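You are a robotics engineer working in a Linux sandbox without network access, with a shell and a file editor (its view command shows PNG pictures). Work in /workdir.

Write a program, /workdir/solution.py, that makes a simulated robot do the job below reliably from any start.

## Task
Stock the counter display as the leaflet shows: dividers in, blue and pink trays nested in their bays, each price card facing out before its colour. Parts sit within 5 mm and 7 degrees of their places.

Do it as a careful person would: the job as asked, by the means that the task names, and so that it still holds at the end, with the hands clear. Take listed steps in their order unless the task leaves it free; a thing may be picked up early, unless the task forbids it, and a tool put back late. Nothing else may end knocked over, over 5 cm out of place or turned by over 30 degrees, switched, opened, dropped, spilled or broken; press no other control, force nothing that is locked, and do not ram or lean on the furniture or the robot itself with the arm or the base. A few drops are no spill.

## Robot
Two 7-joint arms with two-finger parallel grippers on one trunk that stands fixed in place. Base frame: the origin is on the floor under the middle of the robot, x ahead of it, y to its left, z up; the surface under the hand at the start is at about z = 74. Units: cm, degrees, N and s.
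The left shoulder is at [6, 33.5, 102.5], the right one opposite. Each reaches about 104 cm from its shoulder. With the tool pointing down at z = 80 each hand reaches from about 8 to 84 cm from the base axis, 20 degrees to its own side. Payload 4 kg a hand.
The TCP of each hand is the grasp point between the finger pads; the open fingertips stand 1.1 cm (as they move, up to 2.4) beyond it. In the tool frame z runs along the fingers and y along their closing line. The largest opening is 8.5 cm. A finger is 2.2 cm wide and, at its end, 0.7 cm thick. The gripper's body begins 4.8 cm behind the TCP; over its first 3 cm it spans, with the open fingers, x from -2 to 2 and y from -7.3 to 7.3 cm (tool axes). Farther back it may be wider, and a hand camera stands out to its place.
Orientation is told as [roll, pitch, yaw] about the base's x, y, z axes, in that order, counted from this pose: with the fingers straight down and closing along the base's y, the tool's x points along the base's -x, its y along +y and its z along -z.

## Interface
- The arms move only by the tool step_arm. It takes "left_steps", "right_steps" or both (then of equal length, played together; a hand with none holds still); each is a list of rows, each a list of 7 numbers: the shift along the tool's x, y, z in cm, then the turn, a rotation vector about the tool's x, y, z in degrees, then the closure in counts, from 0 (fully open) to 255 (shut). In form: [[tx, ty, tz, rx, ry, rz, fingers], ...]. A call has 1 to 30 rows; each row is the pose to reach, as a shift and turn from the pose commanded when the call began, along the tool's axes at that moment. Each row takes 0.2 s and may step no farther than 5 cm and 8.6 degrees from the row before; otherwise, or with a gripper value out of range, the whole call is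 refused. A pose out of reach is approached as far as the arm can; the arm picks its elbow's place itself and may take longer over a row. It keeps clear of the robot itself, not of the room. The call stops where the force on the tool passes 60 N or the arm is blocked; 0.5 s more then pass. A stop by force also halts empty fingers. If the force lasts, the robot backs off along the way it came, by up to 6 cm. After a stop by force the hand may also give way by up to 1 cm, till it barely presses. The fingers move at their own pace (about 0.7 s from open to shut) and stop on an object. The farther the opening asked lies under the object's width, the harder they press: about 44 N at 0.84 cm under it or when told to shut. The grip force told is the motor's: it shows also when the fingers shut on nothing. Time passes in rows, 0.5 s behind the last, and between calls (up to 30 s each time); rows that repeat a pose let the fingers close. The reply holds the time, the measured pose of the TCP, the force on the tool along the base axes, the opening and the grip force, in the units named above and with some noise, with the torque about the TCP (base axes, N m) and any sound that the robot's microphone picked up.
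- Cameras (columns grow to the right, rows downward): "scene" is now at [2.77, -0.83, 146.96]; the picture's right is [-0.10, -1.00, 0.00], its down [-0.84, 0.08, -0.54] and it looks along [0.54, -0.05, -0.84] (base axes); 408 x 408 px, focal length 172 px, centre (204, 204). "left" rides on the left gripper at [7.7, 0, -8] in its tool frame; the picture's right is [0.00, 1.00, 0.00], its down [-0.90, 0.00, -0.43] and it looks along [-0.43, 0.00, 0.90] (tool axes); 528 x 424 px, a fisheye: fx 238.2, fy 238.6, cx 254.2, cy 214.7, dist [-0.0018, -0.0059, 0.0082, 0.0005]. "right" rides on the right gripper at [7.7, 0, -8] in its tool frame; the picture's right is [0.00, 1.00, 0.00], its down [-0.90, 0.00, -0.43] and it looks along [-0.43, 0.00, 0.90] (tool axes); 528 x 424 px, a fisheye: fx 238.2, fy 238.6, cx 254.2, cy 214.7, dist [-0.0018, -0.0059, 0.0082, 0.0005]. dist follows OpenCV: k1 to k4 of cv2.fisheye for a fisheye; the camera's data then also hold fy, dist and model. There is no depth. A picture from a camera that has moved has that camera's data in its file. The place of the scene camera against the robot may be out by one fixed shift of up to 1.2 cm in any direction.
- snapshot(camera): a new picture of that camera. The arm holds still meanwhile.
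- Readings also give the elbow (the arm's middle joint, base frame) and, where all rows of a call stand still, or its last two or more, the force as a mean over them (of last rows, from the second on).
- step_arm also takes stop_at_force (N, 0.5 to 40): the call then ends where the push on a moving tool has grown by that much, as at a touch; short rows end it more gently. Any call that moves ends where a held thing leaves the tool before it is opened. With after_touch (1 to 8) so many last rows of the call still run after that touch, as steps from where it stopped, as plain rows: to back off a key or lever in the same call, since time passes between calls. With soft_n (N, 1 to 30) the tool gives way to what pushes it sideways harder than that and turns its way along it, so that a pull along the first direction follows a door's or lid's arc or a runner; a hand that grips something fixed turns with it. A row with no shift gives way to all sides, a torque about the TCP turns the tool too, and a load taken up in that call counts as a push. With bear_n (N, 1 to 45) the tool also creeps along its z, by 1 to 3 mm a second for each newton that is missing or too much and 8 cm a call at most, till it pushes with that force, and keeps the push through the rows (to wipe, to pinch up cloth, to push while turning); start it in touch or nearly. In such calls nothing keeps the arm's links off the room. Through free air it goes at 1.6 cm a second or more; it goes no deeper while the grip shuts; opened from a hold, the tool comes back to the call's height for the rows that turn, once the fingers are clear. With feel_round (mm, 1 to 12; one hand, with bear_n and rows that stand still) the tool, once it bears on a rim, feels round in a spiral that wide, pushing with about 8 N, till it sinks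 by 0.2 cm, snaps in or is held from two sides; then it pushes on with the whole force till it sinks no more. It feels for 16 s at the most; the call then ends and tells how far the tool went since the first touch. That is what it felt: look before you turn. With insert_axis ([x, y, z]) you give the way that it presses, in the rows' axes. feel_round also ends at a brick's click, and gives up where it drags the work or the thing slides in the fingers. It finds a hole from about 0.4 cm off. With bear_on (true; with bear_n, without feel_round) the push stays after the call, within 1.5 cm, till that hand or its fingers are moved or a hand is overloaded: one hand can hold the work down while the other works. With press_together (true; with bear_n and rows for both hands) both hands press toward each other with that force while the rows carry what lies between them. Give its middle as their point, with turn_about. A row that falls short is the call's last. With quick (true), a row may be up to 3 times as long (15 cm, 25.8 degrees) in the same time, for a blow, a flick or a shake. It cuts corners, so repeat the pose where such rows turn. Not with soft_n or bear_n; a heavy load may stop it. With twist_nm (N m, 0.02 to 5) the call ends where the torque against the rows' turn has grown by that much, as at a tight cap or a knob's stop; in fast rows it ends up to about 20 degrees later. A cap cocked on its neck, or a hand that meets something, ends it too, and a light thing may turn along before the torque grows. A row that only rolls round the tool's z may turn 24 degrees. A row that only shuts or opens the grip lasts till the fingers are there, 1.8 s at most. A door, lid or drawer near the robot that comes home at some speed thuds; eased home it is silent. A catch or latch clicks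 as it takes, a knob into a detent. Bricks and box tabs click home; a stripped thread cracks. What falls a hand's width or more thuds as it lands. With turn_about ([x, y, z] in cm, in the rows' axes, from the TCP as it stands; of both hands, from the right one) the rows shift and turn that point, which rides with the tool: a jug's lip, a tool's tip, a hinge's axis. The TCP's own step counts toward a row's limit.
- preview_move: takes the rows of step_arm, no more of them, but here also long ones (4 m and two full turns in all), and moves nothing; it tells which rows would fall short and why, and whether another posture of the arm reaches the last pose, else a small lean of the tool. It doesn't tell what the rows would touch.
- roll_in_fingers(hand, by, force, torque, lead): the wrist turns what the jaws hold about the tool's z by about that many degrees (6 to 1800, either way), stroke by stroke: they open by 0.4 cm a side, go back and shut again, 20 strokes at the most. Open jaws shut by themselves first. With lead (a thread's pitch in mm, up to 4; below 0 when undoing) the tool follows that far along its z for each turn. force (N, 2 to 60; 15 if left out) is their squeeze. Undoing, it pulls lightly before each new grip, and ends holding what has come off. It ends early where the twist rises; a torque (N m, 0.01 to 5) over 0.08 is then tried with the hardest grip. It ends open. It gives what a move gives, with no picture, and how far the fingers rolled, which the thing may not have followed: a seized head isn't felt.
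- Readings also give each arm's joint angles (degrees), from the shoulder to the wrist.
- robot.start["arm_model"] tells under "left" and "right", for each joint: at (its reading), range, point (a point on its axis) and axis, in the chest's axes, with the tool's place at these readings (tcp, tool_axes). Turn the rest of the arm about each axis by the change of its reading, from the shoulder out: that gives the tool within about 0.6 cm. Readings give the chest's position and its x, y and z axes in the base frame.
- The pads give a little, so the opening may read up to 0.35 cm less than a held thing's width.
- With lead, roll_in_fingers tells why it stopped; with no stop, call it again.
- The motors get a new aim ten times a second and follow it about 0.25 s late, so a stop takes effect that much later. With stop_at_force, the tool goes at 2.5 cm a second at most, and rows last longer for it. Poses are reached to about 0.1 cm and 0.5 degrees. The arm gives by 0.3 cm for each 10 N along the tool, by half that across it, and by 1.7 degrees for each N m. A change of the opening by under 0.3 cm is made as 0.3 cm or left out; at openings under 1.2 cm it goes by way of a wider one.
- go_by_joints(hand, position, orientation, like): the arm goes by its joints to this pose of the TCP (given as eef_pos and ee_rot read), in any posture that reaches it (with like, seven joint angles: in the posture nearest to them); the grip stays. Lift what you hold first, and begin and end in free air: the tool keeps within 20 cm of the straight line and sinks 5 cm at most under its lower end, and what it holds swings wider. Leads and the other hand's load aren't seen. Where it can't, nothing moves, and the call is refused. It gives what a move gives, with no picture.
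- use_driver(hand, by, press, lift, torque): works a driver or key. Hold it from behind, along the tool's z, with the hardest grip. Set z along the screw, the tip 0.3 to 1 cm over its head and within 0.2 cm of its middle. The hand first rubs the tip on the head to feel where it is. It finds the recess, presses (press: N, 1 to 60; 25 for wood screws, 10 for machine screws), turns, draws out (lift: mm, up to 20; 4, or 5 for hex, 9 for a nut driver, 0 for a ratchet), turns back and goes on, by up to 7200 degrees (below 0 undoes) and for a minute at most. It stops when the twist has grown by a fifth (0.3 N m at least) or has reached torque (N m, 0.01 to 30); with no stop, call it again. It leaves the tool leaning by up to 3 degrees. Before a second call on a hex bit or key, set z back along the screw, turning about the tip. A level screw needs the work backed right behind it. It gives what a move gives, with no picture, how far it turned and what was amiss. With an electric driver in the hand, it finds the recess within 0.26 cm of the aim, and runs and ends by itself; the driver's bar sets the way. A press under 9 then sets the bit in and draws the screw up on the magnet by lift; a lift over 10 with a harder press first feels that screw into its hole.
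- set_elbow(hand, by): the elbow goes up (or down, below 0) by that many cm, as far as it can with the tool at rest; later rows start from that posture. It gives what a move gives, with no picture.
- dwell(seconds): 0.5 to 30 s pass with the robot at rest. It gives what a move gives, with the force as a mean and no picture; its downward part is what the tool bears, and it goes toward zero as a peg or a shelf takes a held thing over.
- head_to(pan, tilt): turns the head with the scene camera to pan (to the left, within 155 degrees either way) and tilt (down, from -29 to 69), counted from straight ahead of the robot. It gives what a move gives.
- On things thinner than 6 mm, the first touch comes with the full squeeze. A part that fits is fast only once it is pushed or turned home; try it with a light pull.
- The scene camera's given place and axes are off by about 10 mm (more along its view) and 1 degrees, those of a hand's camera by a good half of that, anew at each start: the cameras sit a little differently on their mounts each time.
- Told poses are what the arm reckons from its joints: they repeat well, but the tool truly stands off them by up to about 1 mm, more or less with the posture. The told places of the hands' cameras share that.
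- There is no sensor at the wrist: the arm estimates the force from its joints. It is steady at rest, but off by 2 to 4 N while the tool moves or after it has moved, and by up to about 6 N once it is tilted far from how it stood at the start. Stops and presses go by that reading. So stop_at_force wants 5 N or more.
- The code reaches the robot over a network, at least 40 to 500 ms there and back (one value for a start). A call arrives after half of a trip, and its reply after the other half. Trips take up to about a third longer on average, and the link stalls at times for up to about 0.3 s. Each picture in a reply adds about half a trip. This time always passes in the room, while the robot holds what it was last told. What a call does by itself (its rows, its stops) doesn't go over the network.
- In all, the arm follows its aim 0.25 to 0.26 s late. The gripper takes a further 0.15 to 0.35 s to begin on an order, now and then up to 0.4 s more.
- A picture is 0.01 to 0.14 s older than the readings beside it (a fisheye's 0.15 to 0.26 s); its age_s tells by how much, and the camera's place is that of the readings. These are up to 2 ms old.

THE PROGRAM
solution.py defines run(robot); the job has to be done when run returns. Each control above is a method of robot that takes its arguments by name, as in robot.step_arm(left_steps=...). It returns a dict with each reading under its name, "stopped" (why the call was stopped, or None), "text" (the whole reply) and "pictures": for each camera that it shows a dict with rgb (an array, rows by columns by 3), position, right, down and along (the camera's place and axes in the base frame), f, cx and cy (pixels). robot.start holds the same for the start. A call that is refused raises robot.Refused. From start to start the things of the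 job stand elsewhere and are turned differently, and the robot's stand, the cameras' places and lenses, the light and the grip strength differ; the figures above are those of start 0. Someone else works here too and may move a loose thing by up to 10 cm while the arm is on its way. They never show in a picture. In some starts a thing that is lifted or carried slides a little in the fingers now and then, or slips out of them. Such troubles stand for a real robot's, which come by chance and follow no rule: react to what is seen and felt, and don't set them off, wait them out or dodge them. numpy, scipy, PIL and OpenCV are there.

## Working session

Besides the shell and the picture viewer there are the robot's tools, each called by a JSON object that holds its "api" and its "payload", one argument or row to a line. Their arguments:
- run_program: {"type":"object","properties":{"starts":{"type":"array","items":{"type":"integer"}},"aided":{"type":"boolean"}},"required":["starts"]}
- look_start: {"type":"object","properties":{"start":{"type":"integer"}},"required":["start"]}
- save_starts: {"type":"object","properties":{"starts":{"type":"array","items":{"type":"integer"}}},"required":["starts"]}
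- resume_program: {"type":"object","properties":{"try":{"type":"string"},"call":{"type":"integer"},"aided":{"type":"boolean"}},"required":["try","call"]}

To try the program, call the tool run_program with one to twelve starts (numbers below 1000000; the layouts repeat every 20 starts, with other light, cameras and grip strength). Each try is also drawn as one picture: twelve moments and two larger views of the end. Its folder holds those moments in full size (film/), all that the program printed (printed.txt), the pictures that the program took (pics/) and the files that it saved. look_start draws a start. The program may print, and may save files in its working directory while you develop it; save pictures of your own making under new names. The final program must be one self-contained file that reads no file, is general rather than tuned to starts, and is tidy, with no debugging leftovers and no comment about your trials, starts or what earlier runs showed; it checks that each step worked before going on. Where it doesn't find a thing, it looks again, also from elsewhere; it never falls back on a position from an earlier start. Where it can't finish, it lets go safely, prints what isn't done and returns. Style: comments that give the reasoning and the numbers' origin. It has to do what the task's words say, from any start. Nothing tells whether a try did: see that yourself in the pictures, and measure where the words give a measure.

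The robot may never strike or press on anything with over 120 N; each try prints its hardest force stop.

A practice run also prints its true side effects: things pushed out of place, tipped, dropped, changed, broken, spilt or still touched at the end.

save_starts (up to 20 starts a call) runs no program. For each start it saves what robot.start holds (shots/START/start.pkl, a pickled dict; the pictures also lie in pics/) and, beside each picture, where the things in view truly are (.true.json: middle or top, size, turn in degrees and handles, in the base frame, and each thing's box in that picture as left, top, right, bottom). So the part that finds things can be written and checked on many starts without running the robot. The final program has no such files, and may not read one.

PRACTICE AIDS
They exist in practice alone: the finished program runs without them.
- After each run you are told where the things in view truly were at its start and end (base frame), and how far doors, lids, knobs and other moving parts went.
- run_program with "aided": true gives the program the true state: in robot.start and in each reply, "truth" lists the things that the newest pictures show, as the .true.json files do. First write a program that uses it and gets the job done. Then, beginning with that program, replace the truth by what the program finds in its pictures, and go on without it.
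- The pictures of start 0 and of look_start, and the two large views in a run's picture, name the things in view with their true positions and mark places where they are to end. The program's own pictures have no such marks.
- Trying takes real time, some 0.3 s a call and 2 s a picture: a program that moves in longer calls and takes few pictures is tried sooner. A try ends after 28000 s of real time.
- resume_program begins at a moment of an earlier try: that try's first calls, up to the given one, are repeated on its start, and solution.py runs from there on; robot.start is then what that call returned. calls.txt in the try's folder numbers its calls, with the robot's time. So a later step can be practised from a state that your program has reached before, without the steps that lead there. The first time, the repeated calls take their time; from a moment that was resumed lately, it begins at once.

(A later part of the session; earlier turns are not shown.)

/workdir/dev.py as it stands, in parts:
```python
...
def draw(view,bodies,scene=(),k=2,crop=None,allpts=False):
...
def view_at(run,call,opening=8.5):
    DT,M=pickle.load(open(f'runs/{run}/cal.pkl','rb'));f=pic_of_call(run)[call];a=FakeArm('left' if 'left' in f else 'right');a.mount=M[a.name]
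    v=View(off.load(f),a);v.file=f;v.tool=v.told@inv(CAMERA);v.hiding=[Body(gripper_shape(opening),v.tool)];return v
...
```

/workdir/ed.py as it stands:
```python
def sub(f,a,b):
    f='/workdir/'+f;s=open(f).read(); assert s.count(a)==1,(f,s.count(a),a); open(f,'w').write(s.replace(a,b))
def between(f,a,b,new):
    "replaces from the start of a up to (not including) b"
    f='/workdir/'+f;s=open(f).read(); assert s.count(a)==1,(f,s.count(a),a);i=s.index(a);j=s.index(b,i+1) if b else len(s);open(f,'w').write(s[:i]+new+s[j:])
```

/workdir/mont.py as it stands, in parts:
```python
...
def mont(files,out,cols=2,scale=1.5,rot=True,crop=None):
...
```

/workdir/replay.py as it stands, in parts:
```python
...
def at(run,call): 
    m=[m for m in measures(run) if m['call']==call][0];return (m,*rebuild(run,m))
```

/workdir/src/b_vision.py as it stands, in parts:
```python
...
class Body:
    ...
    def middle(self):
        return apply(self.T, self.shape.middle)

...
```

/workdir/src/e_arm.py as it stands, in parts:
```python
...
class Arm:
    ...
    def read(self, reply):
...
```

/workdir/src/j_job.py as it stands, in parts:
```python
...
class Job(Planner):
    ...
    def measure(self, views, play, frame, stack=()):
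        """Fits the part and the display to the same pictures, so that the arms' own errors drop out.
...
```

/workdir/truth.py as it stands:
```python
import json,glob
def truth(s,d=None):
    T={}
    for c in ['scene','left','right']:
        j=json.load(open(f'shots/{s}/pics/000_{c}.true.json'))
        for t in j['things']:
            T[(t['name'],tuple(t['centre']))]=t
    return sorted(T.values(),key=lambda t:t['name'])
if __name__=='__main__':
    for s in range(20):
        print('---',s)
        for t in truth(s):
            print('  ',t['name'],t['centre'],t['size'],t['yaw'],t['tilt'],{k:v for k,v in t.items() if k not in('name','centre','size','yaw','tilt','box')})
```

```bash
cd /workdir; ls runs/023_start218; cut -c1-220 runs/023_start218/log.txt | head -150
```

```text
calls.txt
film
film.png
log.txt
measures.pkl
pics
printed.txt
solution.py
states.pkl
trace.pkl
457   807  recover place[-10.06  -6.4    0.6 ]
457   807    free_hand
457   807    review [ 58.23 -38.5   77.05]
469   826      refit pink card[ 58.17 -38.58  74.81  -0.11   0.6  -16.73] 3 share 0.02 
469   826      refit block[ 67.58 -50.64  73.96  -0.    -0.    19.54] 3 share 0.89 
469   826        refit pink card[  60.02  -43.4    74.11 -116.43   21.15  116.5 ] 3 share 1.00 
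469   826        refit pink card[ 55.7  -41.82  74.09  15.34  88.81 -16.21] 3 share 1.00 
469   826        faces_out False
469   826        head_lead 0.00
469   826        refit pink card[ 60.02 -43.4   74.11 -16.18 -88.89 -15.51] 3 share 1.00 
469   826      located pink card [ 57.86 -42.61  74.11] up [ 1.   -0.01  0.  ] 
472   833      not workable left [36.9  52.99] 18
473   833      not workable left [36.9  52.99] 0
475   833    ledge [ 0.5  -5.    0.08]
476   833  choose stroke (pink card[ 60.02 -43.4   74.11 -16.18 -88.89 -15.51], right, [ 58.61 -42.88  76.54], [ 43.91 -31.01  76.54]) yaw 160 -> -180
483   856  pushed [ 43.94 -31.05  87.2 ] [ -0.  23.  -4. 114.   2.  43.  -5.]
483   856  review [ 43.11 -31.01  74.11]
493   875    refit pink card[ 45.64 -31.12  74.07   0.6  -89.83   0.67] 3 share 1.00 
494   875  choose stroke (pink card[ 45.64 -31.12  74.07   0.6  -89.83   0.67], right, [ 44.14 -31.15  76.51], [43.91 -7.01 76.51]) yaw -179 -> -180
501   896  pushed [43.95 -7.07 87.34] [ 32.  31.  -4.  99.   3.  50. -37.]
501   896  review [43.11 -7.01 74.08]
512   916    refit pink card[ 45.46  -8.7   74.1    1.55 -89.7    1.76] 3 share 0.99 
515   923  choose stroke (pink card[ 45.46  -8.7   74.1    1.55 -89.7    1.76], left, [43.97 -8.75 76.54], [43.9  24.99 76.54]) yaw 47 -> 45
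522   946  pushed [43.9  25.01 87.2 ] [-20.  32. -45. 111.  30.  50.  94.]
522   946  review [43.1  24.99 74.11]
534   970    refit pink card[ 46.75  25.18  74.14   1.42 -90.03   1.66] 3 share 0.35 
534   970      refit pink card[42.24 22.74 74.11 -1.56 89.7   1.53] 3 share 1.00 
534   970      refit pink card[  46.84   22.89   74.12  126.56    2.16 -126.07] 3 share 1.00 
534   970      faces_out False
534   970      head_lead 0.00
534   970      refit pink card[ 46.84  22.89  74.12   1.5  -90.18   1.51] 3 share 1.00 
534   970    located pink card [44.54 22.82 74.12] up [ 1. -0. -0.] 
535   970  choose stroke (pink card[ 46.84  22.89  74.12   1.5  -90.18   1.51], left, [45.34 22.84 76.55], [39.4  52.99 76.55]) yaw 137 -> 135
542   993  pushed [39.35 53.05 87.22] [-43.  25. -16. 112.   9.  44.  67.]
542   993  review [38.6  52.99 74.12]
552  1013    refit pink card[ 40.72  52.35  74.16   0.67 -90.06   1.12] 3 share 1.00 
553  1013  choose stroke (pink card[ 40.72  52.35  74.16   0.67 -90.06   1.12], left, [39.22 52.32 76.59], [35.4  52.99 76.59]) yaw -44 -> -45
560  1036  pushed [35.4  53.02 87.19] [ -7.  23.  36. 119. -19.  44. -81.]
560  1036  review [34.6  52.99 74.16]
571  1053    refit pink card[ 36.85  52.98  74.14  -0.2  -91.08   0.28] 3 share 0.91 
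572  1053    not workable left [36.85 52.98] 18
573  1053    not workable left [36.85 52.98] 0
575  1053  choose (pink card[ 36.85  52.98  74.14  -0.2  -91.08   0.28], left, 54, place[-10.06  -6.4    0.6 ], 9.23)
582  1074    shift True off [-0.03 -0.04  0.04 -0.    0.   -0.  ] z 11.19 open 0.16 j [-88.  76.  14. 128. -69.  96. -63.]
583  1077    shift True off [ 0.03  0.01 -0.02  0.2   0.19 -0.06] z 11.25 open 0.16 j [ -63.   76.   -2.   78.  -56.  105. -112.]
590  1098    shift True off [ 0.    0.04 -0.01  0.1   0.03 -0.01] z 6.84 open 0.16 j [ 41.  45. -27.  82.  39.  55. -82.]
592  1098    held: [-0.03 -0.04  1.71 -0.04 10.64  0.04] D [ 0.07  0.09  0.02 -0.05] share 0.63/0.75 fits 25  
592  1098    head_lead 0.00
593  1114    shift True off [-0.08 -0.02 -0.04  0.13 -0.07  0.05] z 6.81 open 0.16 j [ 33.  64. -51.  44.  43.  81.  24.]
594  1116    shift True off [ 0.01  0.03 -0.01  0.13 -0.07  0.1 ] z 4.06 open 0.16 j [ 33.  68. -50.  40.  44.  81.  27.]
595  1116    held: [ 0.   -0.01  0.    0.   -0.   -0.  ] D [-0.01 -0.12  0.11 -0.09] share 0.96/0.85 fits 1  
595  1116    short 0.0
596  1118    shift True off [ 0.07  0.03 -0.01  0.14 -0.07  0.19] z 3.77 open 0.16 j [ 34.  68. -50.  39.  44.  81.  28.]
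597  1122      !! stopped in row 18 (left hand): the force on the tool changed by as much as was asked; the  [] 
597  1122    shift False off [ 0.03 -0.    0.53  0.14 -0.07  0.19] z 0.96 open 0.16 j [ 33.  70. -51.  41.  46.  78.  26.]
609  1142      seated: [  0.58   0.05   0.5    6.85  -2.12 -11.21] D [-0.06 -0.02  0.03  0.05] share 0.70/0.73 fits 14  est [-9.43 -6.32  1.08]
609  1142    settle RAISED Trouble('the pink card does not sit right')
609  1142  carry_out RAISED Trouble('the pink card does not sit right')
609  1142  recover place[-10.06  -6.4    0.6 ]
609  1142    free_hand
609  1142    review [ 52.95 -18.37  76.85]
622  1179      refit pink card[ 53.01 -18.57  74.55   0.03  -0.49  -0.16] 3 share 0.54 
622  1179        refit pink card[ 61.35 -18.99  77.33  -6.29   9.46  68.62] 3 share 0.20 
622  1179        refit pink card[  61.63  -18.25   82.02 -148.16 -100.2    19.58] 3 share 0.14 
622  1179        refit pink card[  54.93  -19.16   83.23 -152.02   -2.43   -4.5 ] 3 share 0.56 
622  1179        refit pink card[ 55.17 -17.15  79.54  24.21   0.6    2.68] 3 share 0.70 
622  1179        refit pink card[ 55.16 -17.43  79.54  20.06   0.13   2.31] 3 share 0.71 
622  1179        refit pink card[  55.2   -19.02   83.88 -159.58   -3.19    0.36] 3 share 0.73 
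634  1208        refit pink card[  55.18  -19.02   83.85 -160.41   -3.41    0.07] 6 share 0.59 
634  1208      NOT located pink card [ 52.95 -18.37  76.85] up [0. 0. 1.] 
646  1230      refit block[ 67.59 -50.69  73.96  -0.    -0.    19.57] 3 share 0.90 
646  1230      refit block[ 67.59 -50.69  73.96  -0.    -0.    19.59] 3 share 0.90 
646  1230      refit block[ 67.69 -50.72  73.95   0.     0.   109.61] 3 share 0.35 
646  1230      refit block[ 67.7  -50.73  73.95   0.     0.   109.68] 3 share 0.32 
646  1230      overview ((45, 10, 200), (68, 18, 120), (45, 55, 90), (28, 32, 40))
683  1287      refit block[ 67.6  -50.67  73.95  -0.    -0.    19.6 ] 3 share 0.92 
683  1287      refit block[ 67.6  -50.67  73.95  -0.    -0.    19.61] 3 share 0.92 
683  1287      refit block[ 67.7  -50.72  73.95  -0.     0.   109.64] 3 share 0.40 
683  1287      refit block[ 67.71 -50.71  73.95   0.     0.   109.97] 3 share 0.42 
683  1287      overview ((30, 16, 90), (55, 42, 35), (62, 30, 160), (32, 45, 180))
721  1350      refit block[ 67.6  -50.71  73.96  -0.    -0.    19.56] 3 share 0.92 
721  1350      refit block[ 67.6  -50.71  73.96  -0.    -0.    19.58] 3 share 0.92 
721  1350      refit block[ 67.7  -50.75  73.95  -0.     0.   109.65] 3 share 0.40 
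721  1350      refit block[ 67.7  -50.75  73.95   0.     0.   109.84] 3 share 0.36 
721  1350  choose RAISED Trouble('no pink card can be taken')
721  1350  recover place[-10.06  -6.4    0.6 ]
721  1350    free_hand
721  1350    review [ 52.95 -18.37  76.85]
732  1372        refit pink card[ 55.24 -17.2   79.07  23.39  -5.17  -0.34] 3 share 0.56 
732  1372        refit pink card[  54.79  -19.05   83.13 -157.57   -0.61   -3.34] 3 share 0.56 
732  1372        refit pink card[  54.9   -19.03   83.39 -157.96   -0.77   -4.53] 3 share 0.68 
732  1372        refit pink card[ 55.17 -17.27  79.25  22.42  -2.93   0.24] 3 share 0.54 
732  1372        refit pink card[ 63.12 -18.02  78.26  -4.09 -14.19  96.94] 3 share 0.28 
732  1372        refit pink card[ 62.24 -18.6   82.77 114.88 130.87  25.6 ] 3 share 0.35 
744  1399        refit pink card[  54.76  -19.06   83.08 -160.85   -3.19   -9.19] 6 share 0.52 
744  1399      NOT located pink card [ 52.95 -18.37  76.85] up [0. 0. 1.] 
756  1421      refit block[ 67.6  -50.69  73.96  -0.    -0.    19.58] 3 share 0.89 
756  1421      refit block[ 67.6  -50.69  73.96  -0.    -0.    19.59] 3 share 0.89 
756  1421      refit block[ 67.69 -50.73  73.95  -0.     0.   109.65] 3 share 0.39 
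756  1421      refit block[ 67.7  -50.73  73.95  -0.    -0.   109.6 ] 3 share 0.36 
756  1421      overview ((45, 10, 200), (68, 18, 120), (45, 55, 90), (28, 32, 40))
793  1478      refit block[ 67.6  -50.7   73.95  -0.    -0.    19.54] 3 share 0.90 
793  1478      refit block[ 67.6  -50.7   73.95  -0.    -0.    19.56] 3 share 0.90 
793  1478      refit block[ 67.71 -50.74  73.95  -0.     0.   109.67] 3 share 0.34 
793  1478      refit block[ 67.71 -50.73  73.95   0.     0.   109.92] 3 share 0.39 
793  1478      overview ((30, 16, 90), (55, 42, 35), (62, 30, 160), (32, 45, 180))
831  1540      refit block[ 67.62 -50.71  73.96  -0.    -0.    19.61] 3 share 0.91 
831  1540      refit block[ 67.62 -50.71  73.96  -0.    -0.    19.63] 3 share 0.91 
831  1540      refit block[ 67.73 -50.76  73.95   0.     0.   109.62] 3 share 0.39 
831  1540      refit block[ 67.73 -50.75  73.95   0.     0.   109.86] 3 share 0.30 
831  1540  choose RAISED Trouble('no pink card can be taken')
831  1540  recover place[-10.06  -6.4    0.6 ]
831  1540    free_hand
831  1540    review [ 52.95 -18.37  76.85]
842  1561        refit pink card[  54.42  -19.32   82.34 -160.8    -3.24  -12.87] 3 share 0.75 
842  1561        refit pink card[ 55.32 -17.74  78.17  19.42 -11.32   0.96] 3 share 0.76 
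842  1561        refit pink card[ 65.69 -19.89  82.65 -50.3  -19.63  81.61] 3 share 0.28 
842  1561        refit pink card[ 62.78 -18.55  85.62  97.99  93.13  20.58] 3 share 0.32 
842  1561        refit pink card[  54.54  -19.52   82.15 -144.25   -3.86  -13.72] 3 share 0.71 
842  1561        refit pink card[ 55.49 -16.8   78.41  36.25 -13.92   3.99] 3 share 0.69 
854  1591        refit pink card[ 55.17 -17.68  78.12  20.51 -11.04  -0.62] 6 share 0.64 
854  1591        faces_out True
854  1591        head_lead 0.62
854  1591        refit pink card[ 54.99 -17.58  77.76  21.91 -12.16  -1.8 ] 6 share 0.57 
854  1591      located pink card [ 54.5  -18.43  79.84] up [0.2  0.37 0.91] 
854  1591  choose RAISED Trouble('no pink card can be taken')
854  1591  recover place[-10.06  -6.4    0.6 ]
854  1591    free_hand
854  1591    review [ 52.95 -18.37  76.85]
866  1616      refit pink card[ 52.93 -18.44  74.56   0.02   0.43   0.64] 3 share 0.51 
866  1616        refit pink card[  53.25  -19.24   80.3  -166.54   -5.14    9.27] 3 share 0.62 
866  1616        refit pink card[ 52.72 -18.3   75.73  12.07   5.55   4.07] 3 share 0.57 
866  1616        refit pink card[ 52.74 -19.02  75.98  -0.62   7.36   7.89] 3 share 0.36 
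866  1616        refit pink card[ 53.05 -18.41  80.42 176.03   3.51  -2.63] 3 share 0.50 
866  1616        refit pink card[ 52.91 -17.43  75.77  24.69   1.36  -0.87] 3 share 0.95 
866  1616        refit pink card[  52.99  -19.35   79.93 -155.81    1.24    1.8 ] 3 share 0.95 
866  1616        faces_out True
866  1616        head_lead -0.82
866  1616        refit pink card[ 52.92 -17.48  75.68  23.64   1.19  -0.89] 3 share 0.96 
866  1616      located pink card [ 52.96 -18.4   77.79] up [-0.02  0.4   0.92] 
868  1616  choose (pink card[ 52.92 -17.48  75.68  23.64   1.19  -0.89], right, 1, place[-10.06  -6.4    0.6 ], 9.19)
871  1626    refit pink card[ 52.94 -17.48  75.68  23.64   0.95  -0.74] 1 share 0.97 
875  1633    shift True off [-0.1   0.06  0.01  0.09  0.32 -0.19] z 6.58 open 0.16 j [-26.  40. -37. 103.  -1.  38.  86.]
881  1647    shift True off [-0.04 -0.06 -0.02 -0.01 -0.23 -0.02] z 6.99 open 0.16 j [ 36.  30.  11. 104.  -7.  47. -22.]
883  1647    held: [-0.12  0.01 -0.09 -0.    1.52  0.  ] D [ 0.01  0.02 -0.    0.04] share 0.86/0.73 fits 1  
884  1652    shift True off [ 0.04  0.    0.01  0.2  -0.09  0.08] z 7.01 open 0.16 j [ 10.  34. -13.  97.  11.  51.  61.]
885  1654    shift True off [ 0.01  0.07  0.01  0.19 -0.09  0.04] z 4.21 open 0.16 j [ 10.  39. -13.  94.  12.  49.  62.]
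886  1654    held: [-0.01 -0.01  0.    0.01 -0.01 -0.  ] D [ 0.01  0.04  0.06 -0.09] share 0.86/0.66 fits 1  
886  1654    short 0.0
887  1655    shift True off [-0.02 -0.07 -0.04 -0.32  0.01  0.13] z 3.82 open 0.16 j [ 11.  40. -12.  93.  13.  49.  61.]
```

View /workdir/runs/023_start218/film.png

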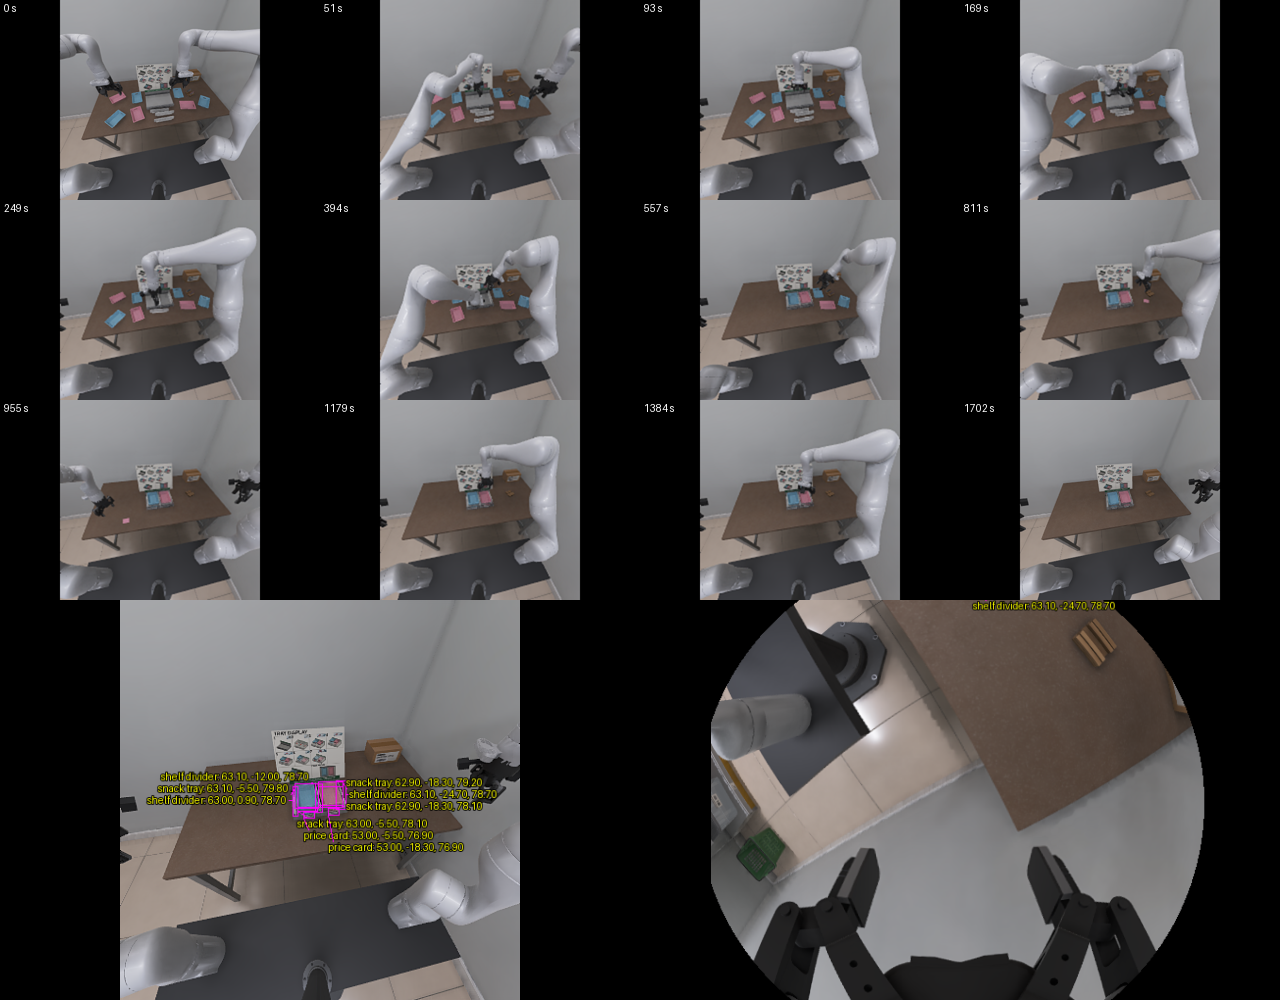

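```bash
cd /workdir; ls runs/023_start218/pics | sed -n 1,40p | tr '\n' ' '; cat mont.py; cat replay.py; cat dev.py; tail -8 runs/023_start218/log.txt
```

```text
511_right.json 511_right.png 515_right.json 515_right.png 519_right.json 519_right.png 537_right.json 537_right.png 541_right.json 541_right.png 544_right.json 544_right.png 556_right.json 556_right.png 561_right.json 561_right.png 564_right.json 564_right.png 580_left.json 580_left.png 584_left.json 584_left.png 587_left.json 587_left.png 598_left.json 598_left.png 603_left.json 603_left.png 606_left.json 606_left.png 618_left.json 618_left.png 622_left.json 622_left.png 625_left.json 625_left.png 646_left.json 646_left.png 647_right.json 647_right.png import sys,cv2,numpy as np
def mont(files,out,cols=2,scale=1.5,rot=True,crop=None):
    ims=[]
    for f in files:
        i=cv2.imread(f) if isinstance(f,str) else f
        if crop: i=i[crop[1]:crop[3],crop[0]:crop[2]]
        if rot: i=np.ascontiguousarray(i[::-1,::-1])
        ims.append(cv2.resize(i,None,fx=scale,fy=scale,interpolation=cv2.INTER_CUBIC))
    h=max(i.shape[0] for i in ims);w=max(i.shape[1] for i in ims)
    ims=[cv2.copyMakeBorder(i,0,h-i.shape[0],0,w-i.shape[1],0) for i in ims]
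    while len(ims)%cols: ims.append(ims[0]*0)
    cv2.imwrite(out,np.vstack([np.hstack(ims[k:k+cols]) for k in range(0,len(ims),cols)]))
from dev import *
class R0:
    class Refused(Exception): pass
    start=pickle.load(open('shots/0/start.pkl','rb'))
def measures(run): return pickle.load(open(f'runs/{run}/measures.pkl','rb'))
def rebuild(run,m):
    job=Job(R0);K={k.name:k for k in job.kinds};S={'display':DISPLAY,'walls':Shape([box((0,1),(0,1),(-9,-8),UNKNOWN)],1),'table':TOP,'stand':STAND,'leaflet':LEAFLET,'carton':CARTON,'block':BLOCK};B={}
    for name,num,T,pl in m['bodies']:
        b=Part(K[name],T) if name in K else Body(S[name],T,name)
        if pl: b.place=job.places[pl-1]
        B[num]=b;job.bodies.append(b)
    job.display=job.bodies[0];job.table=job.display.T[2,3];job.part=B[m['part']]
    P=pic_of_call(run);calls=[c for c in P if c<=m['call']][-len(m['views']):];V=[]
    for c,(an,T,hid) in zip(calls,m['views']):
        v=view_at(run,c);v.T=T;v.hiding=[Body(gripper_shape(o),h) for h,o in hid];V.append(v)
    return job,V,[B[n] for n in m['stack']]
def err(part,m):
    c=apply(part.T,(part.shape.outline.min(0)+part.shape.outline.max(0))/2)
    T=[t for t in m['truth'] if part.name.split()[-1] in t['name']]
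    return np.array(min(T,key=lambda t:norm(c-t['centre']))['centre'])-c if T else np.zeros(3)
def at(run,call): 
    m=[m for m in measures(run) if m['call']==call][0];return (m,*rebuild(run,m))
import glob,json,pickle,time
for f in sorted(glob.glob('src/[a-y]_*.py')): exec(compile(open(f).read(),f,'exec'))
import off
from mont import mont
np.set_printoptions(precision=3,suppress=True,linewidth=170)
class FakeArm:
    def __init__(s,name): s.name=name;s.mount=np.eye(4)
def draw(view,bodies,scene=(),k=2,crop=None,allpts=False):
    im=cv2.resize(view.rgb[...,::-1].astype('u1'),None,fx=k,fy=k,interpolation=cv2.INTER_CUBIC)
    for b in bodies:
        m=Matches(view,b,[*bodies,*scene],3);ok=m.agreeing()
        for p,o in zip(view.project(m.points),ok):
            q=((p+0.5)*k-0.5);cv2.circle(im,(int(q[0]*16),int(q[1]*16)),18,(0,255,0) if o else (0,0,255),-1,cv2.LINE_AA,4)
    if crop is not None:
        c=(view.project(np.array(crop[0],float))*k).astype(int);h=crop[1]
        im=cv2.copyMakeBorder(im,h,h,h,h,0);c=np.clip(c,0,np.array(im.shape[1::-1])-2*h);im=im[c[1]:c[1]+2*h,c[0]:c[0]+2*h]
    return im
from truth import truth
def rviews(run,pat='*_[lr]*.png',skip0=True,arms=None):
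    arms=arms or {n:FakeArm(n) for n in('left','right')};V=[]
    for f in sorted(glob.glob(f'runs/{run}/pics/{pat}')):
        if skip0 and '/000_' in f: continue
        v=View(off.load(f),arms['left' if 'left' in f else 'right']);v.file=f
        v.hiding=[Body(gripper_shape(8.5),v.told@inv(CAMERA))];V.append(v)
    return V
def show(C): print('   ',' | '.join('%.2f (%.1f %.1f %.0f)'%(s,T[0,3],T[1,3],heading(T)) for s,T in C))
def cviews(run):
    DT,M=pickle.load(open(f'runs/{run}/cal.pkl','rb'));arms={n:FakeArm(n) for n in M}
    for n in M: arms[n].mount=M[n]
    return rviews(run,arms=arms),Body(DISPLAY,DT,'display')
def pic_of_call(run):
    "maps the call number of each snapshot to its file"
    calls=[int(l.split()[0]) for l in open(f'runs/{run}/calls.txt') if 'snapshot' in l]
    files=sorted([f for f in glob.glob(f'runs/{run}/pics/*.png') if '/000_' not in f],key=lambda f:int(f.split('/')[-1].split('_')[0]))
    assert len(calls)==len(files),(len(calls),len(files))
    return dict(zip(calls,files))
def view_at(run,call,opening=8.5):
    DT,M=pickle.load(open(f'runs/{run}/cal.pkl','rb'));f=pic_of_call(run)[call];a=FakeArm('left' if 'left' in f else 'right');a.mount=M[a.name]
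    v=View(off.load(f),a);v.file=f;v.tool=v.told@inv(CAMERA);v.hiding=[Body(gripper_shape(opening),v.tool)];return v
def disp(run): return Body(DISPLAY,pickle.load(open(f'runs/{run}/cal.pkl','rb'))[0],'display')
886  1654    short 0.0
887  1655    shift True off [-0.02 -0.07 -0.04 -0.32  0.01  0.13] z 3.82 open 0.16 j [ 11.  40. -12.  93.  13.  49.  61.]
888  1660    shift True off [ 0.05 -0.02  0.18 -0.22  0.01  0.13] z 0.69 open 0.16 j [ 11.  42. -12.  95.  14.  45.  60.]
901  1690      seated: [-0.06  0.    0.05 -0.2   0.4   0.17] D [-0.08 -0.04 -0.06  0.11] share 0.93/0.83 fits 1  est [-10.04  -6.34   0.7 ]
901  1690      faces_out True
901  1690    filled [0.13 0.45]
901  1690  free_hand
905  1702  cpu 72.390928867
```

```bash
cd /workdir; cat src/a_geometry.py src/b_vision.py
```

```text
import itertools

import cv2
import numpy as np
from numpy.lib.stride_tricks import sliding_window_view
from scipy.ndimage import gaussian_filter1d, maximum_filter, minimum_filter
from scipy.sparse.csgraph import dijkstra
from scipy.spatial import ConvexHull
from scipy.spatial.transform import Rotation
from scipy.stats import qmc

inv = np.linalg.inv
norm = np.linalg.norm


# ---------------------------------------------------------------- poses (4 x 4 matrices; cm and degrees)

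def pose(xyz=(0, 0, 0), turn=(0, 0, 0)):
    """The pose with this origin and this rotation vector."""
    T = np.eye(4)
    T[:3, :3] = Rotation.from_rotvec(np.asarray(turn, float), degrees=True).as_matrix()
    T[:3, 3] = xyz
    return T


def flat(x, y, z, yaw=0.0):
    return pose((x, y, z), (0, 0, yaw))


def shifted(T, by):
    """T moved along the base's axes."""
    return pose(by) @ T


def raised(T, height):
    return shifted(T, (0, 0, height))


def six(T):
    """Shift and rotation vector of a pose."""
    return np.r_[T[:3, 3], Rotation.from_matrix(T[:3, :3]).as_rotvec(degrees=True)]


def apply(T, points):
    return np.asarray(points, float) @ T[:3, :3].T + T[:3, 3]


def carried(poses, points):
    """The points at each of the poses (poses x points x 3)."""
    return np.einsum("nij,mj->nmi", poses[:, :3, :3], points) + poses[:, None, :3, 3]


def bearing(v):
    return np.degrees(np.arctan2(v[1], v[0]))


def heading(T):
    return bearing(T[:, 0])


def wrap(angle, period=360.0):
    return (angle + period / 2) % period - period / 2


def unit(v):
    return v / (norm(v, axis=-1, keepdims=True) + 1e-12)


DOWN = np.diag([-1.0, 1.0, -1.0, 1.0])      # the tool's axes at orientation [0, 0, 0]


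# ---------------------------------------------------------------- models and their fit to pictures

# Colours of level faces in the pictures, averaged over different lights.
TINTS = {"table": (98, 82, 70), "grey": (152, 150, 145), "blue": (116, 160, 177), "pink": (202, 138, 150),
         "green": (70, 110, 82), "wood": (135, 105, 76)}
UNKNOWN = (np.nan,) * 3      # colour of solids that only hide things


class Solid:
    """A convex, evenly coloured piece of a model."""

    def __init__(self, corners, colour):
        self.corners, self.colour = np.array(corners, float), np.array(colour, float)
        planes = ConvexHull(self.corners).equations
        self.planes = planes[np.unique(planes.round(5) + 0.0, axis=0, return_index=True)[1]]
        self.centre = self.corners.mean(0)
        self.radius = norm(self.corners - self.centre, axis=1).max()

    def edges(self):
        on = abs(self.corners @ self.planes[:, :3].T + self.planes[:, 3]) < 1e-4
        return [self.corners[[i, j]] for i, j in itertools.combinations(range(len(on)), 2) if (on[i] & on[j]).sum() > 1]


def box(xs, ys, zs, colour):
    return Solid(list(itertools.product(xs, ys, zs)), colour)


def edge_samples(solids, spacing):
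    """Points spaced along the solids' edges, and the edges' directions there."""
    samples = {}
    for a, b in (edge for solid in solids for edge in solid.edges()):
        count = int(norm(b - a) / spacing + 0.5)
        for k in range(count):
            point = a + (b - a) * (k + 0.5) / count
            samples[tuple(point.round(2))] = (point, unit(b - a))
    return np.array(list(samples.values())).transpose(1, 0, 2)


class Shape:
    """Solids for matching with pictures, coarser hulls for keeping clear of things, and paint that only gives colour."""

    def __init__(self, solids, spacing, hulls=None, paint=()):
        self.solids, self.hulls = [*solids, *paint], hulls or solids
        self.points, self.tangents = edge_samples(solids, spacing)
        self.outline = np.vstack([edge_samples(self.hulls, 2.0)[0], *(hull.corners for hull in self.hulls)])
        self.middle = (self.outline.min(0) + self.outline.max(0)) / 2


class Body:
    """A shape at a pose."""
    count = itertools.count(1)

    def __init__(self, shape, T, name=""):
        self.shape, self.T, self.name, self.number = shape, T, name, next(Body.count)

    def middle(self):
        return apply(self.T, self.shape.middle)

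    def miss(self, goal):
        """How far it is from a pose: cm at its middle, and degrees."""
        return norm(self.middle() - apply(goal, self.shape.middle)), norm(six(inv(goal) @ self.T)[3:])


def cast(bodies, origin, rays):
    """Distance to the first solid along each ray, its colour there and a number for that face (0 for the table).

    Upright faces get about 60 % of the light.
    """
    depth, face = np.full(len(rays), np.inf), np.zeros(len(rays), int)
    colour = np.full((len(rays), 3), TINTS["table"], float)
    for body in bodies:
        start, local = apply(inv(body.T), origin), rays @ body.T[:3, :3]
        for number, solid in enumerate(body.shape.solids):
            to = solid.centre - start
            ahead = local @ to
            near = np.flatnonzero((to @ to - ahead ** 2 < solid.radius ** 2) & (ahead > -solid.radius))
            if not len(near):
                continue
            slope = local[near] @ solid.planes[:, :3].T + 1e-12
            t = -(solid.planes[:, :3] @ start + solid.planes[:, 3]) / slope
            entering = np.where(slope < 0, t, -np.inf)
            enter = entering.max(1)
            hit = (enter < np.where(slope > 0, t, np.inf).min(1)) & (enter > 0) & (enter < depth[near])
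            up, plane = solid.planes[:, :3] @ body.T[2, :3], entering[hit].argmax(1)
            depth[near[hit]], face[near[hit]] = enter[hit], (body.number * 100 + number) * 100 + plane
            colour[near[hit]] = np.outer(0.6 + 0.4 * up[plane], solid.colour)
    return depth, colour, face


class View:
    """A picture with its camera. `hiding` holds the bodies of the robot that are in its way."""

    def __init__(self, picture, arm=None):
        self.rgb = picture["rgb"].astype(np.float32)
        self.focal = np.array([picture["f"], picture.get("fy", picture["f"])])
        self.centre = np.array([picture["cx"], picture["cy"]])
        self.lens = picture.get("dist")
        self.told = pose(picture["position"])
        axes = np.array([picture["right"], picture["down"], picture["along"]]).T
        self.told[:3, :3] = Rotation.from_matrix(axes).as_matrix()
        self.arm, self.hiding, self.tints, self.light = arm, [], None, {}
        self.T = self.told @ arm.mount if arm else self.told

    def bent(self, angle):
        return angle * np.polyval([*self.lens[::-1], 1], angle ** 2)

    def project(self, points):
        p = apply(inv(self.T), points)
        off = norm(p[..., :2], axis=-1, keepdims=True) + 1e-12
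        angle = np.minimum(np.arctan2(off, p[..., 2:]), 1.4)
        return self.centre + self.focal * p[..., :2] / off * (np.tan(angle) if self.lens is None else self.bent(angle))

    def rays(self, pixels):
        p = (pixels - self.centre) / self.focal
        off = norm(p, axis=-1, keepdims=True) + 1e-12
        angle = np.arctan(off) if self.lens is None else off * off / self.bent(off)
        return np.concatenate([np.sin(angle) * p / off, np.cos(angle)], -1) @ self.T[:3, :3].T

    def shows(self, pixels, margin=3):
        """Which pixels lie in the picture; a fisheye's image circle is 250 px in radius."""
        inside = ((pixels > margin) & (pixels < np.array(self.rgb.shape[1::-1]) - 1 - margin)).all(-1)
        return inside if self.lens is None else inside & (norm(pixels - self.centre, axis=-1) < 246 - margin)

    def grid(self, step):
        return np.stack(np.meshgrid(*(np.arange(0, n, step) + (step - 1) / 2 for n in self.rgb.shape[1::-1])), -1)

    def learn_light(self, bodies, scene, margin=0.0):
        """Notes how bright the larger faces round the bodies are: upright ones vary by a factor of two with the lamps.

        Only pixels that lie `margin` px inside a face count, since the models may still be that far off.
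        """
        outline = self.project(np.vstack([apply(body.T, body.shape.outline) for body in bodies]))
        low, high = np.clip([outline.min(0) - 15, outline.max(0) + 15], [0, 0], self.rgb.shape[1::-1])
        step = max(3.0, np.sqrt(np.prod(high - low) / 4000))
        pixels = np.stack(np.meshgrid(*(np.arange(a, b + 1, step) for a, b in zip(low, high))), -1)
        _, colour, face = cast([*scene, *self.hiding], self.T[:3, 3], self.rays(pixels.reshape(-1, 2)))
        face, size = face.reshape(pixels.shape[:2]), 1 + 2 * round(max(margin, 0) / step)
        ratio = sample(self.rgb, pixels).sum(-1) / colour.sum(1).reshape(face.shape)
        usable = self.shows(pixels) & np.isfinite(ratio)
        inner = usable & (minimum_filter(face, size) == maximum_filter(face, size))
        self.light = {number: np.clip(np.median(ratio[inner & (face == number)]) / np.median(ratio[usable]), 0.5, 1.6)
                      for number, count in zip(*np.unique(face[inner], return_counts=True)) if count > 5}

    def colours(self, scene, pixels):
        """The colours that the models predict at these pixels."""
        _, colour, face = cast(scene, self.T[:3, 3], self.rays(pixels.reshape(-1, 2)))
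        numbers, which = np.unique(face, return_inverse=True)
        light = np.array([self.light.get(number, 1.0) for number in numbers])[which]
        return (colour * light[:, None]).reshape(*pixels.shape[:-1], 3)


def sample(image, pixels):
    pixels = pixels.astype(np.float32)
    return cv2.remap(image, pixels[..., 0], pixels[..., 1], cv2.INTER_LINEAR, borderMode=cv2.BORDER_REPLICATE)


class Matches:
    """For each edge point of a body that a view should show: how well the picture fits at each shift across the edge.

    The colours across the edge are predicted by casting rays at the models, so close parallel edges (a plate is
    3 px thick) are matched as one pattern. Slopes of colour are compared, which makes the light's level irrelevant.
    """

    def __init__(self, view, body, scene, reach):
        self.view, self.body = view, body
        scene, eye = [body, *(other for other in scene if other is not body), *view.hiding], view.T[:3, 3]
        points, tangents = apply(body.T, body.shape.points), body.shape.tangents @ body.T[:3, :3].T
        pixels = view.project(points)
        along = (view.project(points + 0.01 * tangents) - pixels) / 0.01
        distance = norm(points - eye, axis=1)
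        keep = view.shows(pixels, 6) & (norm(along, axis=1) * distance > 0.3 * view.focal[0])
        keep[keep] = cast(scene, eye, unit(points[keep] - eye))[0] > distance[keep] - 0.05
        self.index = np.flatnonzero(keep)
        points, pixels, along = points[keep], pixels[keep], unit(along[keep])
        across = along[:, ::-1] * [1, -1]

        pitch = 0.5 if reach <= 5 else 1.0                          # px between the samples of a profile
        offsets = (np.arange(-11, 11) + 0.5) * pitch
        model = view.colours(scene, pixels[:, None] + offsets[:, None] * across[:, None])
        keep = norm(np.diff(model, axis=1)[:, 10], axis=1) > 12     # an edge needs contrast, and known colours
        keep &= np.isfinite(model).all((1, 2))
        self.index, self.points = self.index[keep], points[keep]
        pixels, along, across, model = pixels[keep], along[keep], across[keep], model[keep]

        extra = int(reach / pitch)
        self.shifts = np.arange(-extra, extra + 1) * pitch
        self.score = np.zeros((len(pixels), len(self.shifts)))
        self.gradient = np.stack([((view.project(self.points + 0.01 * axis) - pixels) * across).sum(1) / 0.01
                                  for axis in np.eye(3)], 1)        # px across the edge for each cm
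        if not len(pixels):
            return
        offsets = (np.arange(-11 - extra, 11 + extra) + 0.5) * pitch
        line = pixels[:, None] + offsets[:, None] * across[:, None]
        seen = np.mean([sample(view.rgb, line + k * along[:, None]) for k in (-2, -1, 0, 1, 2)], axis=0)
        seen = gaussian_filter1d(np.diff(seen, axis=1), 1.0 if pitch < 1 else 1.5, axis=1)
        model = gaussian_filter1d(np.diff(model, axis=1), 2.0, axis=1, mode="constant")
        window = np.exp(-0.5 * (np.arange(-10, 11) / 4.5) ** 2)
        seen = sliding_window_view(seen, 21, axis=1)
        model_power = np.einsum("nwc,w->n", model ** 2, window)[:, None]
        seen_power = np.einsum("nscw,w->ns", seen ** 2, window)
        floor = 0.02 * model_power + 4.0                            # keeps grain and faint texture from scoring
        self.score = np.einsum("nscw,nwc,w->ns", seen, model, window) / np.sqrt(model_power * (seen_power + floor))

    def nearest(self, expected, spread):
        """Shift and score of the best peak near the expected shifts."""
        left, middle, right = self.score[:, :-2], self.score[:, 1:-1], self.score[:, 2:]
        peak = (middle >= left) & (middle > right) & (middle > 0.5)
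        shifts = self.shifts[1:-1] + (self.shifts[1] - self.shifts[0]) * np.where(
            peak, 0.5 * (right - left) / (2 * middle - left - right + 1e-9), 0)
        merit = peak * middle * np.exp(-0.5 * ((shifts - expected[:, None]) / spread) ** 2)
        best = np.arange(len(merit)), merit.argmax(1)
        return shifts[best], (peak * middle)[best]

    def agreeing(self):
        """Which of the edge points the picture shows where the model has them."""
        shift, score = self.nearest(np.zeros(len(self.score)), 1.5)
        return (abs(shift) < 1.2) & (score > 0.55)


class Free:
    """Six unknowns of a fit: bodies or views shift and turn together by them, in one frame or each in its own.

    sigma (3 x cm, 3 x degrees) says how far that is likely to be.
    """

    def __init__(self, sigma, things, frame=None):
        self.sigma, self.things = np.array(sigma, float), things
        self.frames = [thing.T if frame is None else frame for thing in things]
        self.value = np.zeros(6)

    def slopes(self, matches):
        for thing, frame in zip(self.things, self.frames):
            if thing is matches.view or thing is matches.body:
                lever = np.cross(matches.points - frame[:3, 3], matches.gradient)
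                slopes = np.hstack([matches.gradient @ frame[:3, :3], np.radians(lever @ frame[:3, :3])])
                return slopes if thing is matches.body else -slopes
        return np.zeros((len(matches.points), 6))

    def step(self, by):
        self.value = self.value + by
        for thing, frame in zip(self.things, self.frames):
            thing.T = frame @ pose(by[:3], by[3:]) @ inv(frame) @ thing.T


SPREAD = 2 * qmc.Halton(6, scramble=False).random(25)[1:] - 1       # evenly spread guesses for six unknowns
RANDOM = np.random.default_rng(0)


def evolve(merit, crowd, rounds):
    """Differential evolution: improves a crowd of guesses (rows of numbers) and returns it, the best first."""
    merits, count = merit(crowd), len(crowd)
    for _ in range(rounds):
        leaders = crowd[RANDOM.choice(np.argsort(-merits)[:count // 5], count)]
        first, second = crowd[RANDOM.integers(count, size=(2, count))]
        trials = crowd + RANDOM.uniform(0.2, 0.9, (count, 1)) * (leaders - crowd + first - second)
        gains = merit(trials) - merits
        crowd, merits = np.where(gains[:, None] > 0, trials, crowd), merits + gains.clip(0)
    return crowd[np.argsort(-merits)]


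def best_overall(matches, J, sigma, so_far):
    """The change of the unknowns that suits the most edge points, sought over their whole range.

    Going only to the nearest edges would catch on the wrong one of several parallel edges.
    """
    change, shifts, thin = np.zeros(len(sigma)), matches[0].shifts, 1 + len(J) // 1500
    scores, J = np.vstack([m.score for m in matches])[::thin].clip(0) ** 3, J[::thin]
    loose = norm(J * sigma, axis=0) > 0.5 * np.sqrt(len(J))         # the others move the edges by under half a pixel
    if not loose.any():
        return change
    crowd, slopes = 1.3 * RANDOM.normal(size=(25 * loose.sum(), loose.sum())), (J * sigma)[:, loose].T
    for blur in (2.5, 1.5, 0.8):
        profiles = np.pad(gaussian_filter1d(scores, blur, axis=1) * np.hypot(blur, 1), ((0, 0), (1, 1)))

        def merit(guesses):
            at = np.clip(guesses @ slopes - shifts[0] + 1.5, 0, len(shifts) + 1).astype(int)
            return profiles[np.arange(len(J)), at].mean(1) - 0.003 * ((guesses + (so_far / sigma)[loose]) ** 2).sum(1)

        crowd = evolve(merit, crowd, 20)
    change[loose] = crowd[0] * sigma[loose]
    return change


def fit(views, bodies, scene, unknowns, reaches=(10, 4, 3)):
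    """Moves the unknowns till the bodies' edges lie on those in the pictures; each round searches `reach` px."""
    sigma = np.concatenate([free.sigma for free in unknowns])
    scene = [*bodies, *(body for body in scene if body not in bodies)]
    for reach in reaches if views else ():
        for view in views:
            view.learn_light(bodies[:1], scene, 0.4 * (reach - 4))
        matches = [Matches(view, body, scene, reach) for view in views for body in bodies]
        slopes = [np.hstack([free.slopes(m) for free in unknowns]) for m in matches]
        J, so_far = np.vstack(slopes), np.concatenate([free.value for free in unknowns])
        change = best_overall(matches, J, sigma, so_far) if reach > 5 else np.zeros(len(sigma))
        for spread in np.geomspace(min(reach, 4), min(reach, 4) / 4, 6):
            shift, score = np.hstack([m.nearest(s @ change, spread) for m, s in zip(matches, slopes)])
            weight = 2.0 * score ** 4 / (1 + (2 * (shift - J @ change) / spread) ** 2) ** 2 / max(1.0, spread) ** 2
            normal = J.T @ (weight[:, None] * J) + np.diag(sigma ** -2)
            change = np.linalg.solve(normal, J.T @ (weight * shift) - so_far / sigma ** 2)
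        for free, by in zip(unknowns, change.reshape(-1, 6)):
            free.step(by)


def agreement(views, body, scene):
    """The share of the body's visible edge points that the pictures confirm."""
    found = [point for view in views for point in Matches(view, body, scene, 3).agreeing()]
    return sum(found) / max(len(found), 8)
```

```bash
cd /workdir; cat > t48.py <<'E'
from replay import *
import sys
run='023_start218'
def pic_of_call(run):
    calls=[int(l.split()[0]) for l in open(f'runs/{run}/calls.txt') if 'snapshot' in l]
    files=sorted([f for f in glob.glob(f'runs/{run}/pics/*.png') if '/000_' not in f],key=lambda f:int(f.split('/')[-1].split('_')[0]))
    print(len(calls),len(files),calls[-len(files):][:25],[f.split('/')[-1] for f in files[:25]])
pic_of_call(run)
E
python3 t48.py; sed -n 450,462p runs/023_start218/calls.txt
```

```text
206 100 [461, 465, 469, 486, 490, 493, 504, 509, 512, 527, 531, 534, 545, 549, 552, 564, 568, 571, 591, 592, 595, 605, 609, 613, 618] ['511_right.png', '515_right.png', '519_right.png', '537_right.png', '541_right.png', '544_right.png', '556_right.png', '561_right.png', '564_right.png', '580_left.png', '584_left.png', '587_left.png', '598_left.png', '603_left.png', '606_left.png', '618_left.png', '622_left.png', '625_left.png', '646_left.png', '647_right.png', '650_left.png', '661_right.png', '665_right.png', '669_right.png', '674_right.png']
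450 796.4 s snapshot
451 797.5 s step_arm
452 800.1 s step_arm
453 801.9 s step_arm
454 803.8 s step_arm
455 804.0 s preview_move
456 806.2 s step_arm
457 807.4 s dwell
458 808.6 s set_elbow
459 808.7 s preview_move
460 810.9 s step_arm
461 811.0 s snapshot
462 811.2 s preview_move
```

```bash
cd /workdir; python3 - <<'E'
from ed import *
s=open('dev.py').read()
s=s.replace("    assert len(calls)==len(files),(len(calls),len(files))\n    return dict(zip(calls,files))","    return dict(zip(calls[-len(files):],files))")
open('dev.py','w').write(s)
E
cat > t48.py <<'E'
from replay import *
run='023_start218'
m,job,V,stack=at(run,592)
c=job.part.middle()
ims=[draw(v,[job.part],job.bodies,k=4,crop=(c,230)) for v in V]
job.arm=job.arms[0]
job.measure(V,m['play'],m['frame'])
ims+=[draw(v,[job.part],job.bodies,k=4,crop=(c,230)) for v in V]
for call in (595,605,609):
    v=view_at(run,call); ims.append(draw(v,[],k=4,crop=((53,-18.4,78),230)))
mont(ims,'v/a.png',cols=4,scale=1)
E
python3 t48.py
```

```text
Traceback (most recent call last):
  File "/workdir/t48.py", line 3, in <module>
    m,job,V,stack=at(run,592)
                  ~~^^^^^^^^^
  File "/workdir/replay.py", line 22, in at
    m=[m for m in measures(run) if m['call']==call][0];return (m,*rebuild(run,m))
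                                                                  ~~~~~~~^^^^^^^
  File "/workdir/replay.py", line 15, in rebuild
    v=view_at(run,c);v.T=T;v.hiding=[Body(gripper_shape(o),h) for h,o in hid];V.append(v)
  File "/workdir/dev.py", line 37, in view_at
    DT,M=pickle.load(open(f'runs/{run}/cal.pkl','rb'));f=pic_of_call(run)[call];a=FakeArm('left' if 'left' in f else 'right');a.mount=M[a.name]
                     ~~~~^^^^^^^^^^^^^^^^^^^^^^^^^^^^
FileNotFoundError: [Errno 2] No such file or directory: 'runs/023_start218/cal.pkl'
```

View /workdir/v/a.png

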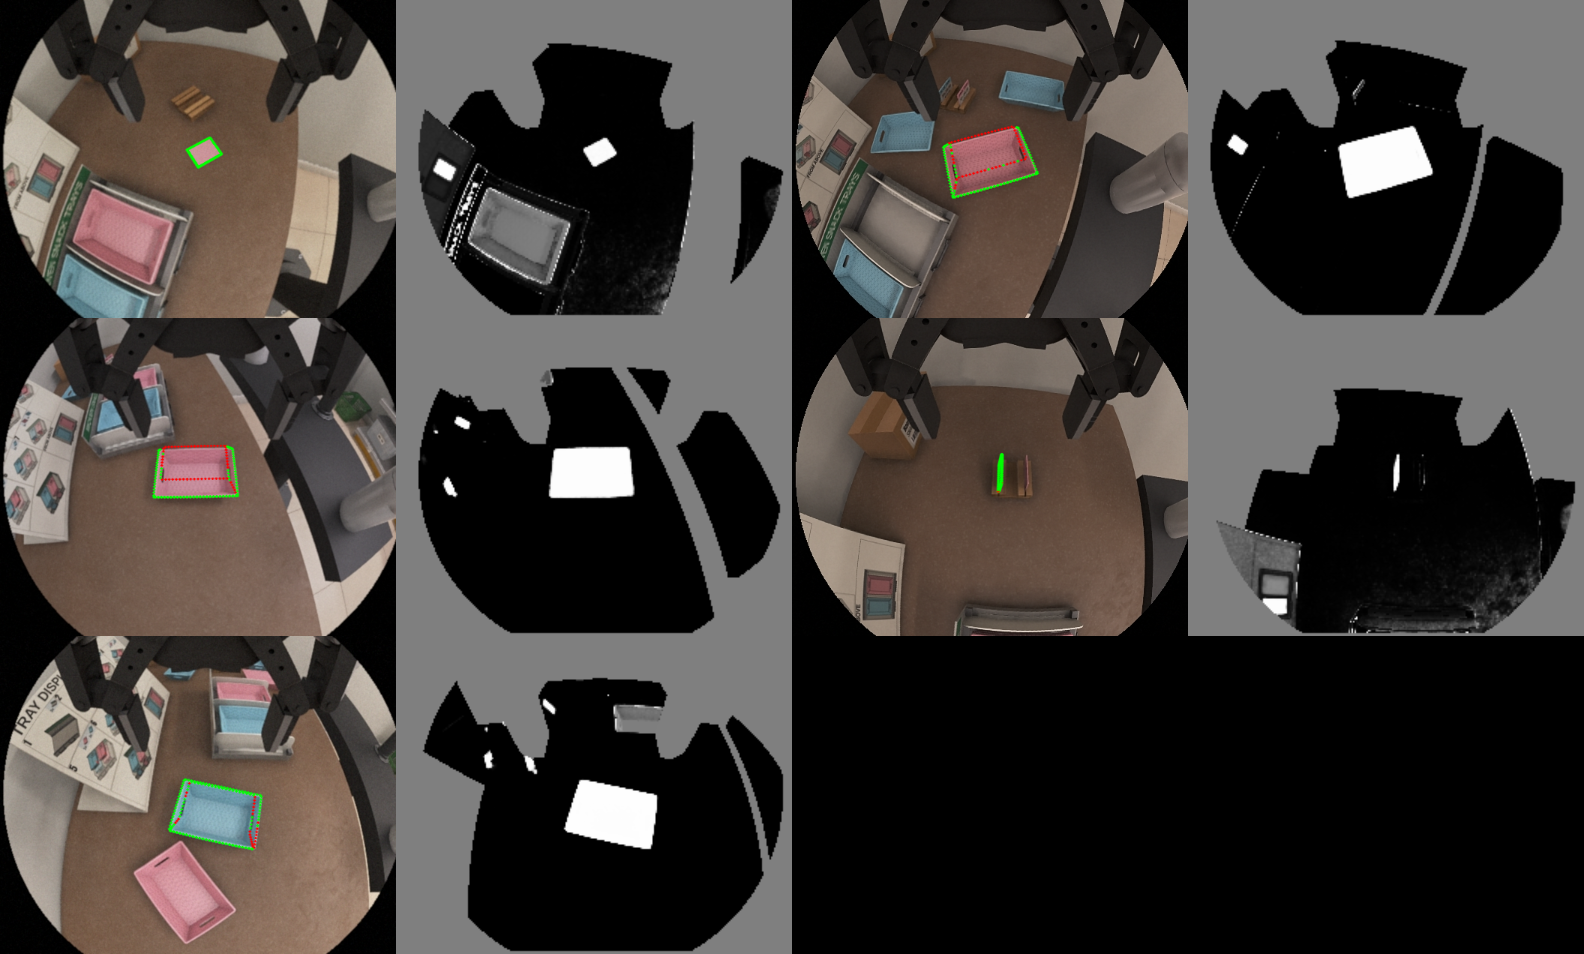

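```bash
cd /workdir; cp runs/019_start218/cal.pkl runs/023_start218/; python3 t48.py && echo ok
```

```text
ok
```

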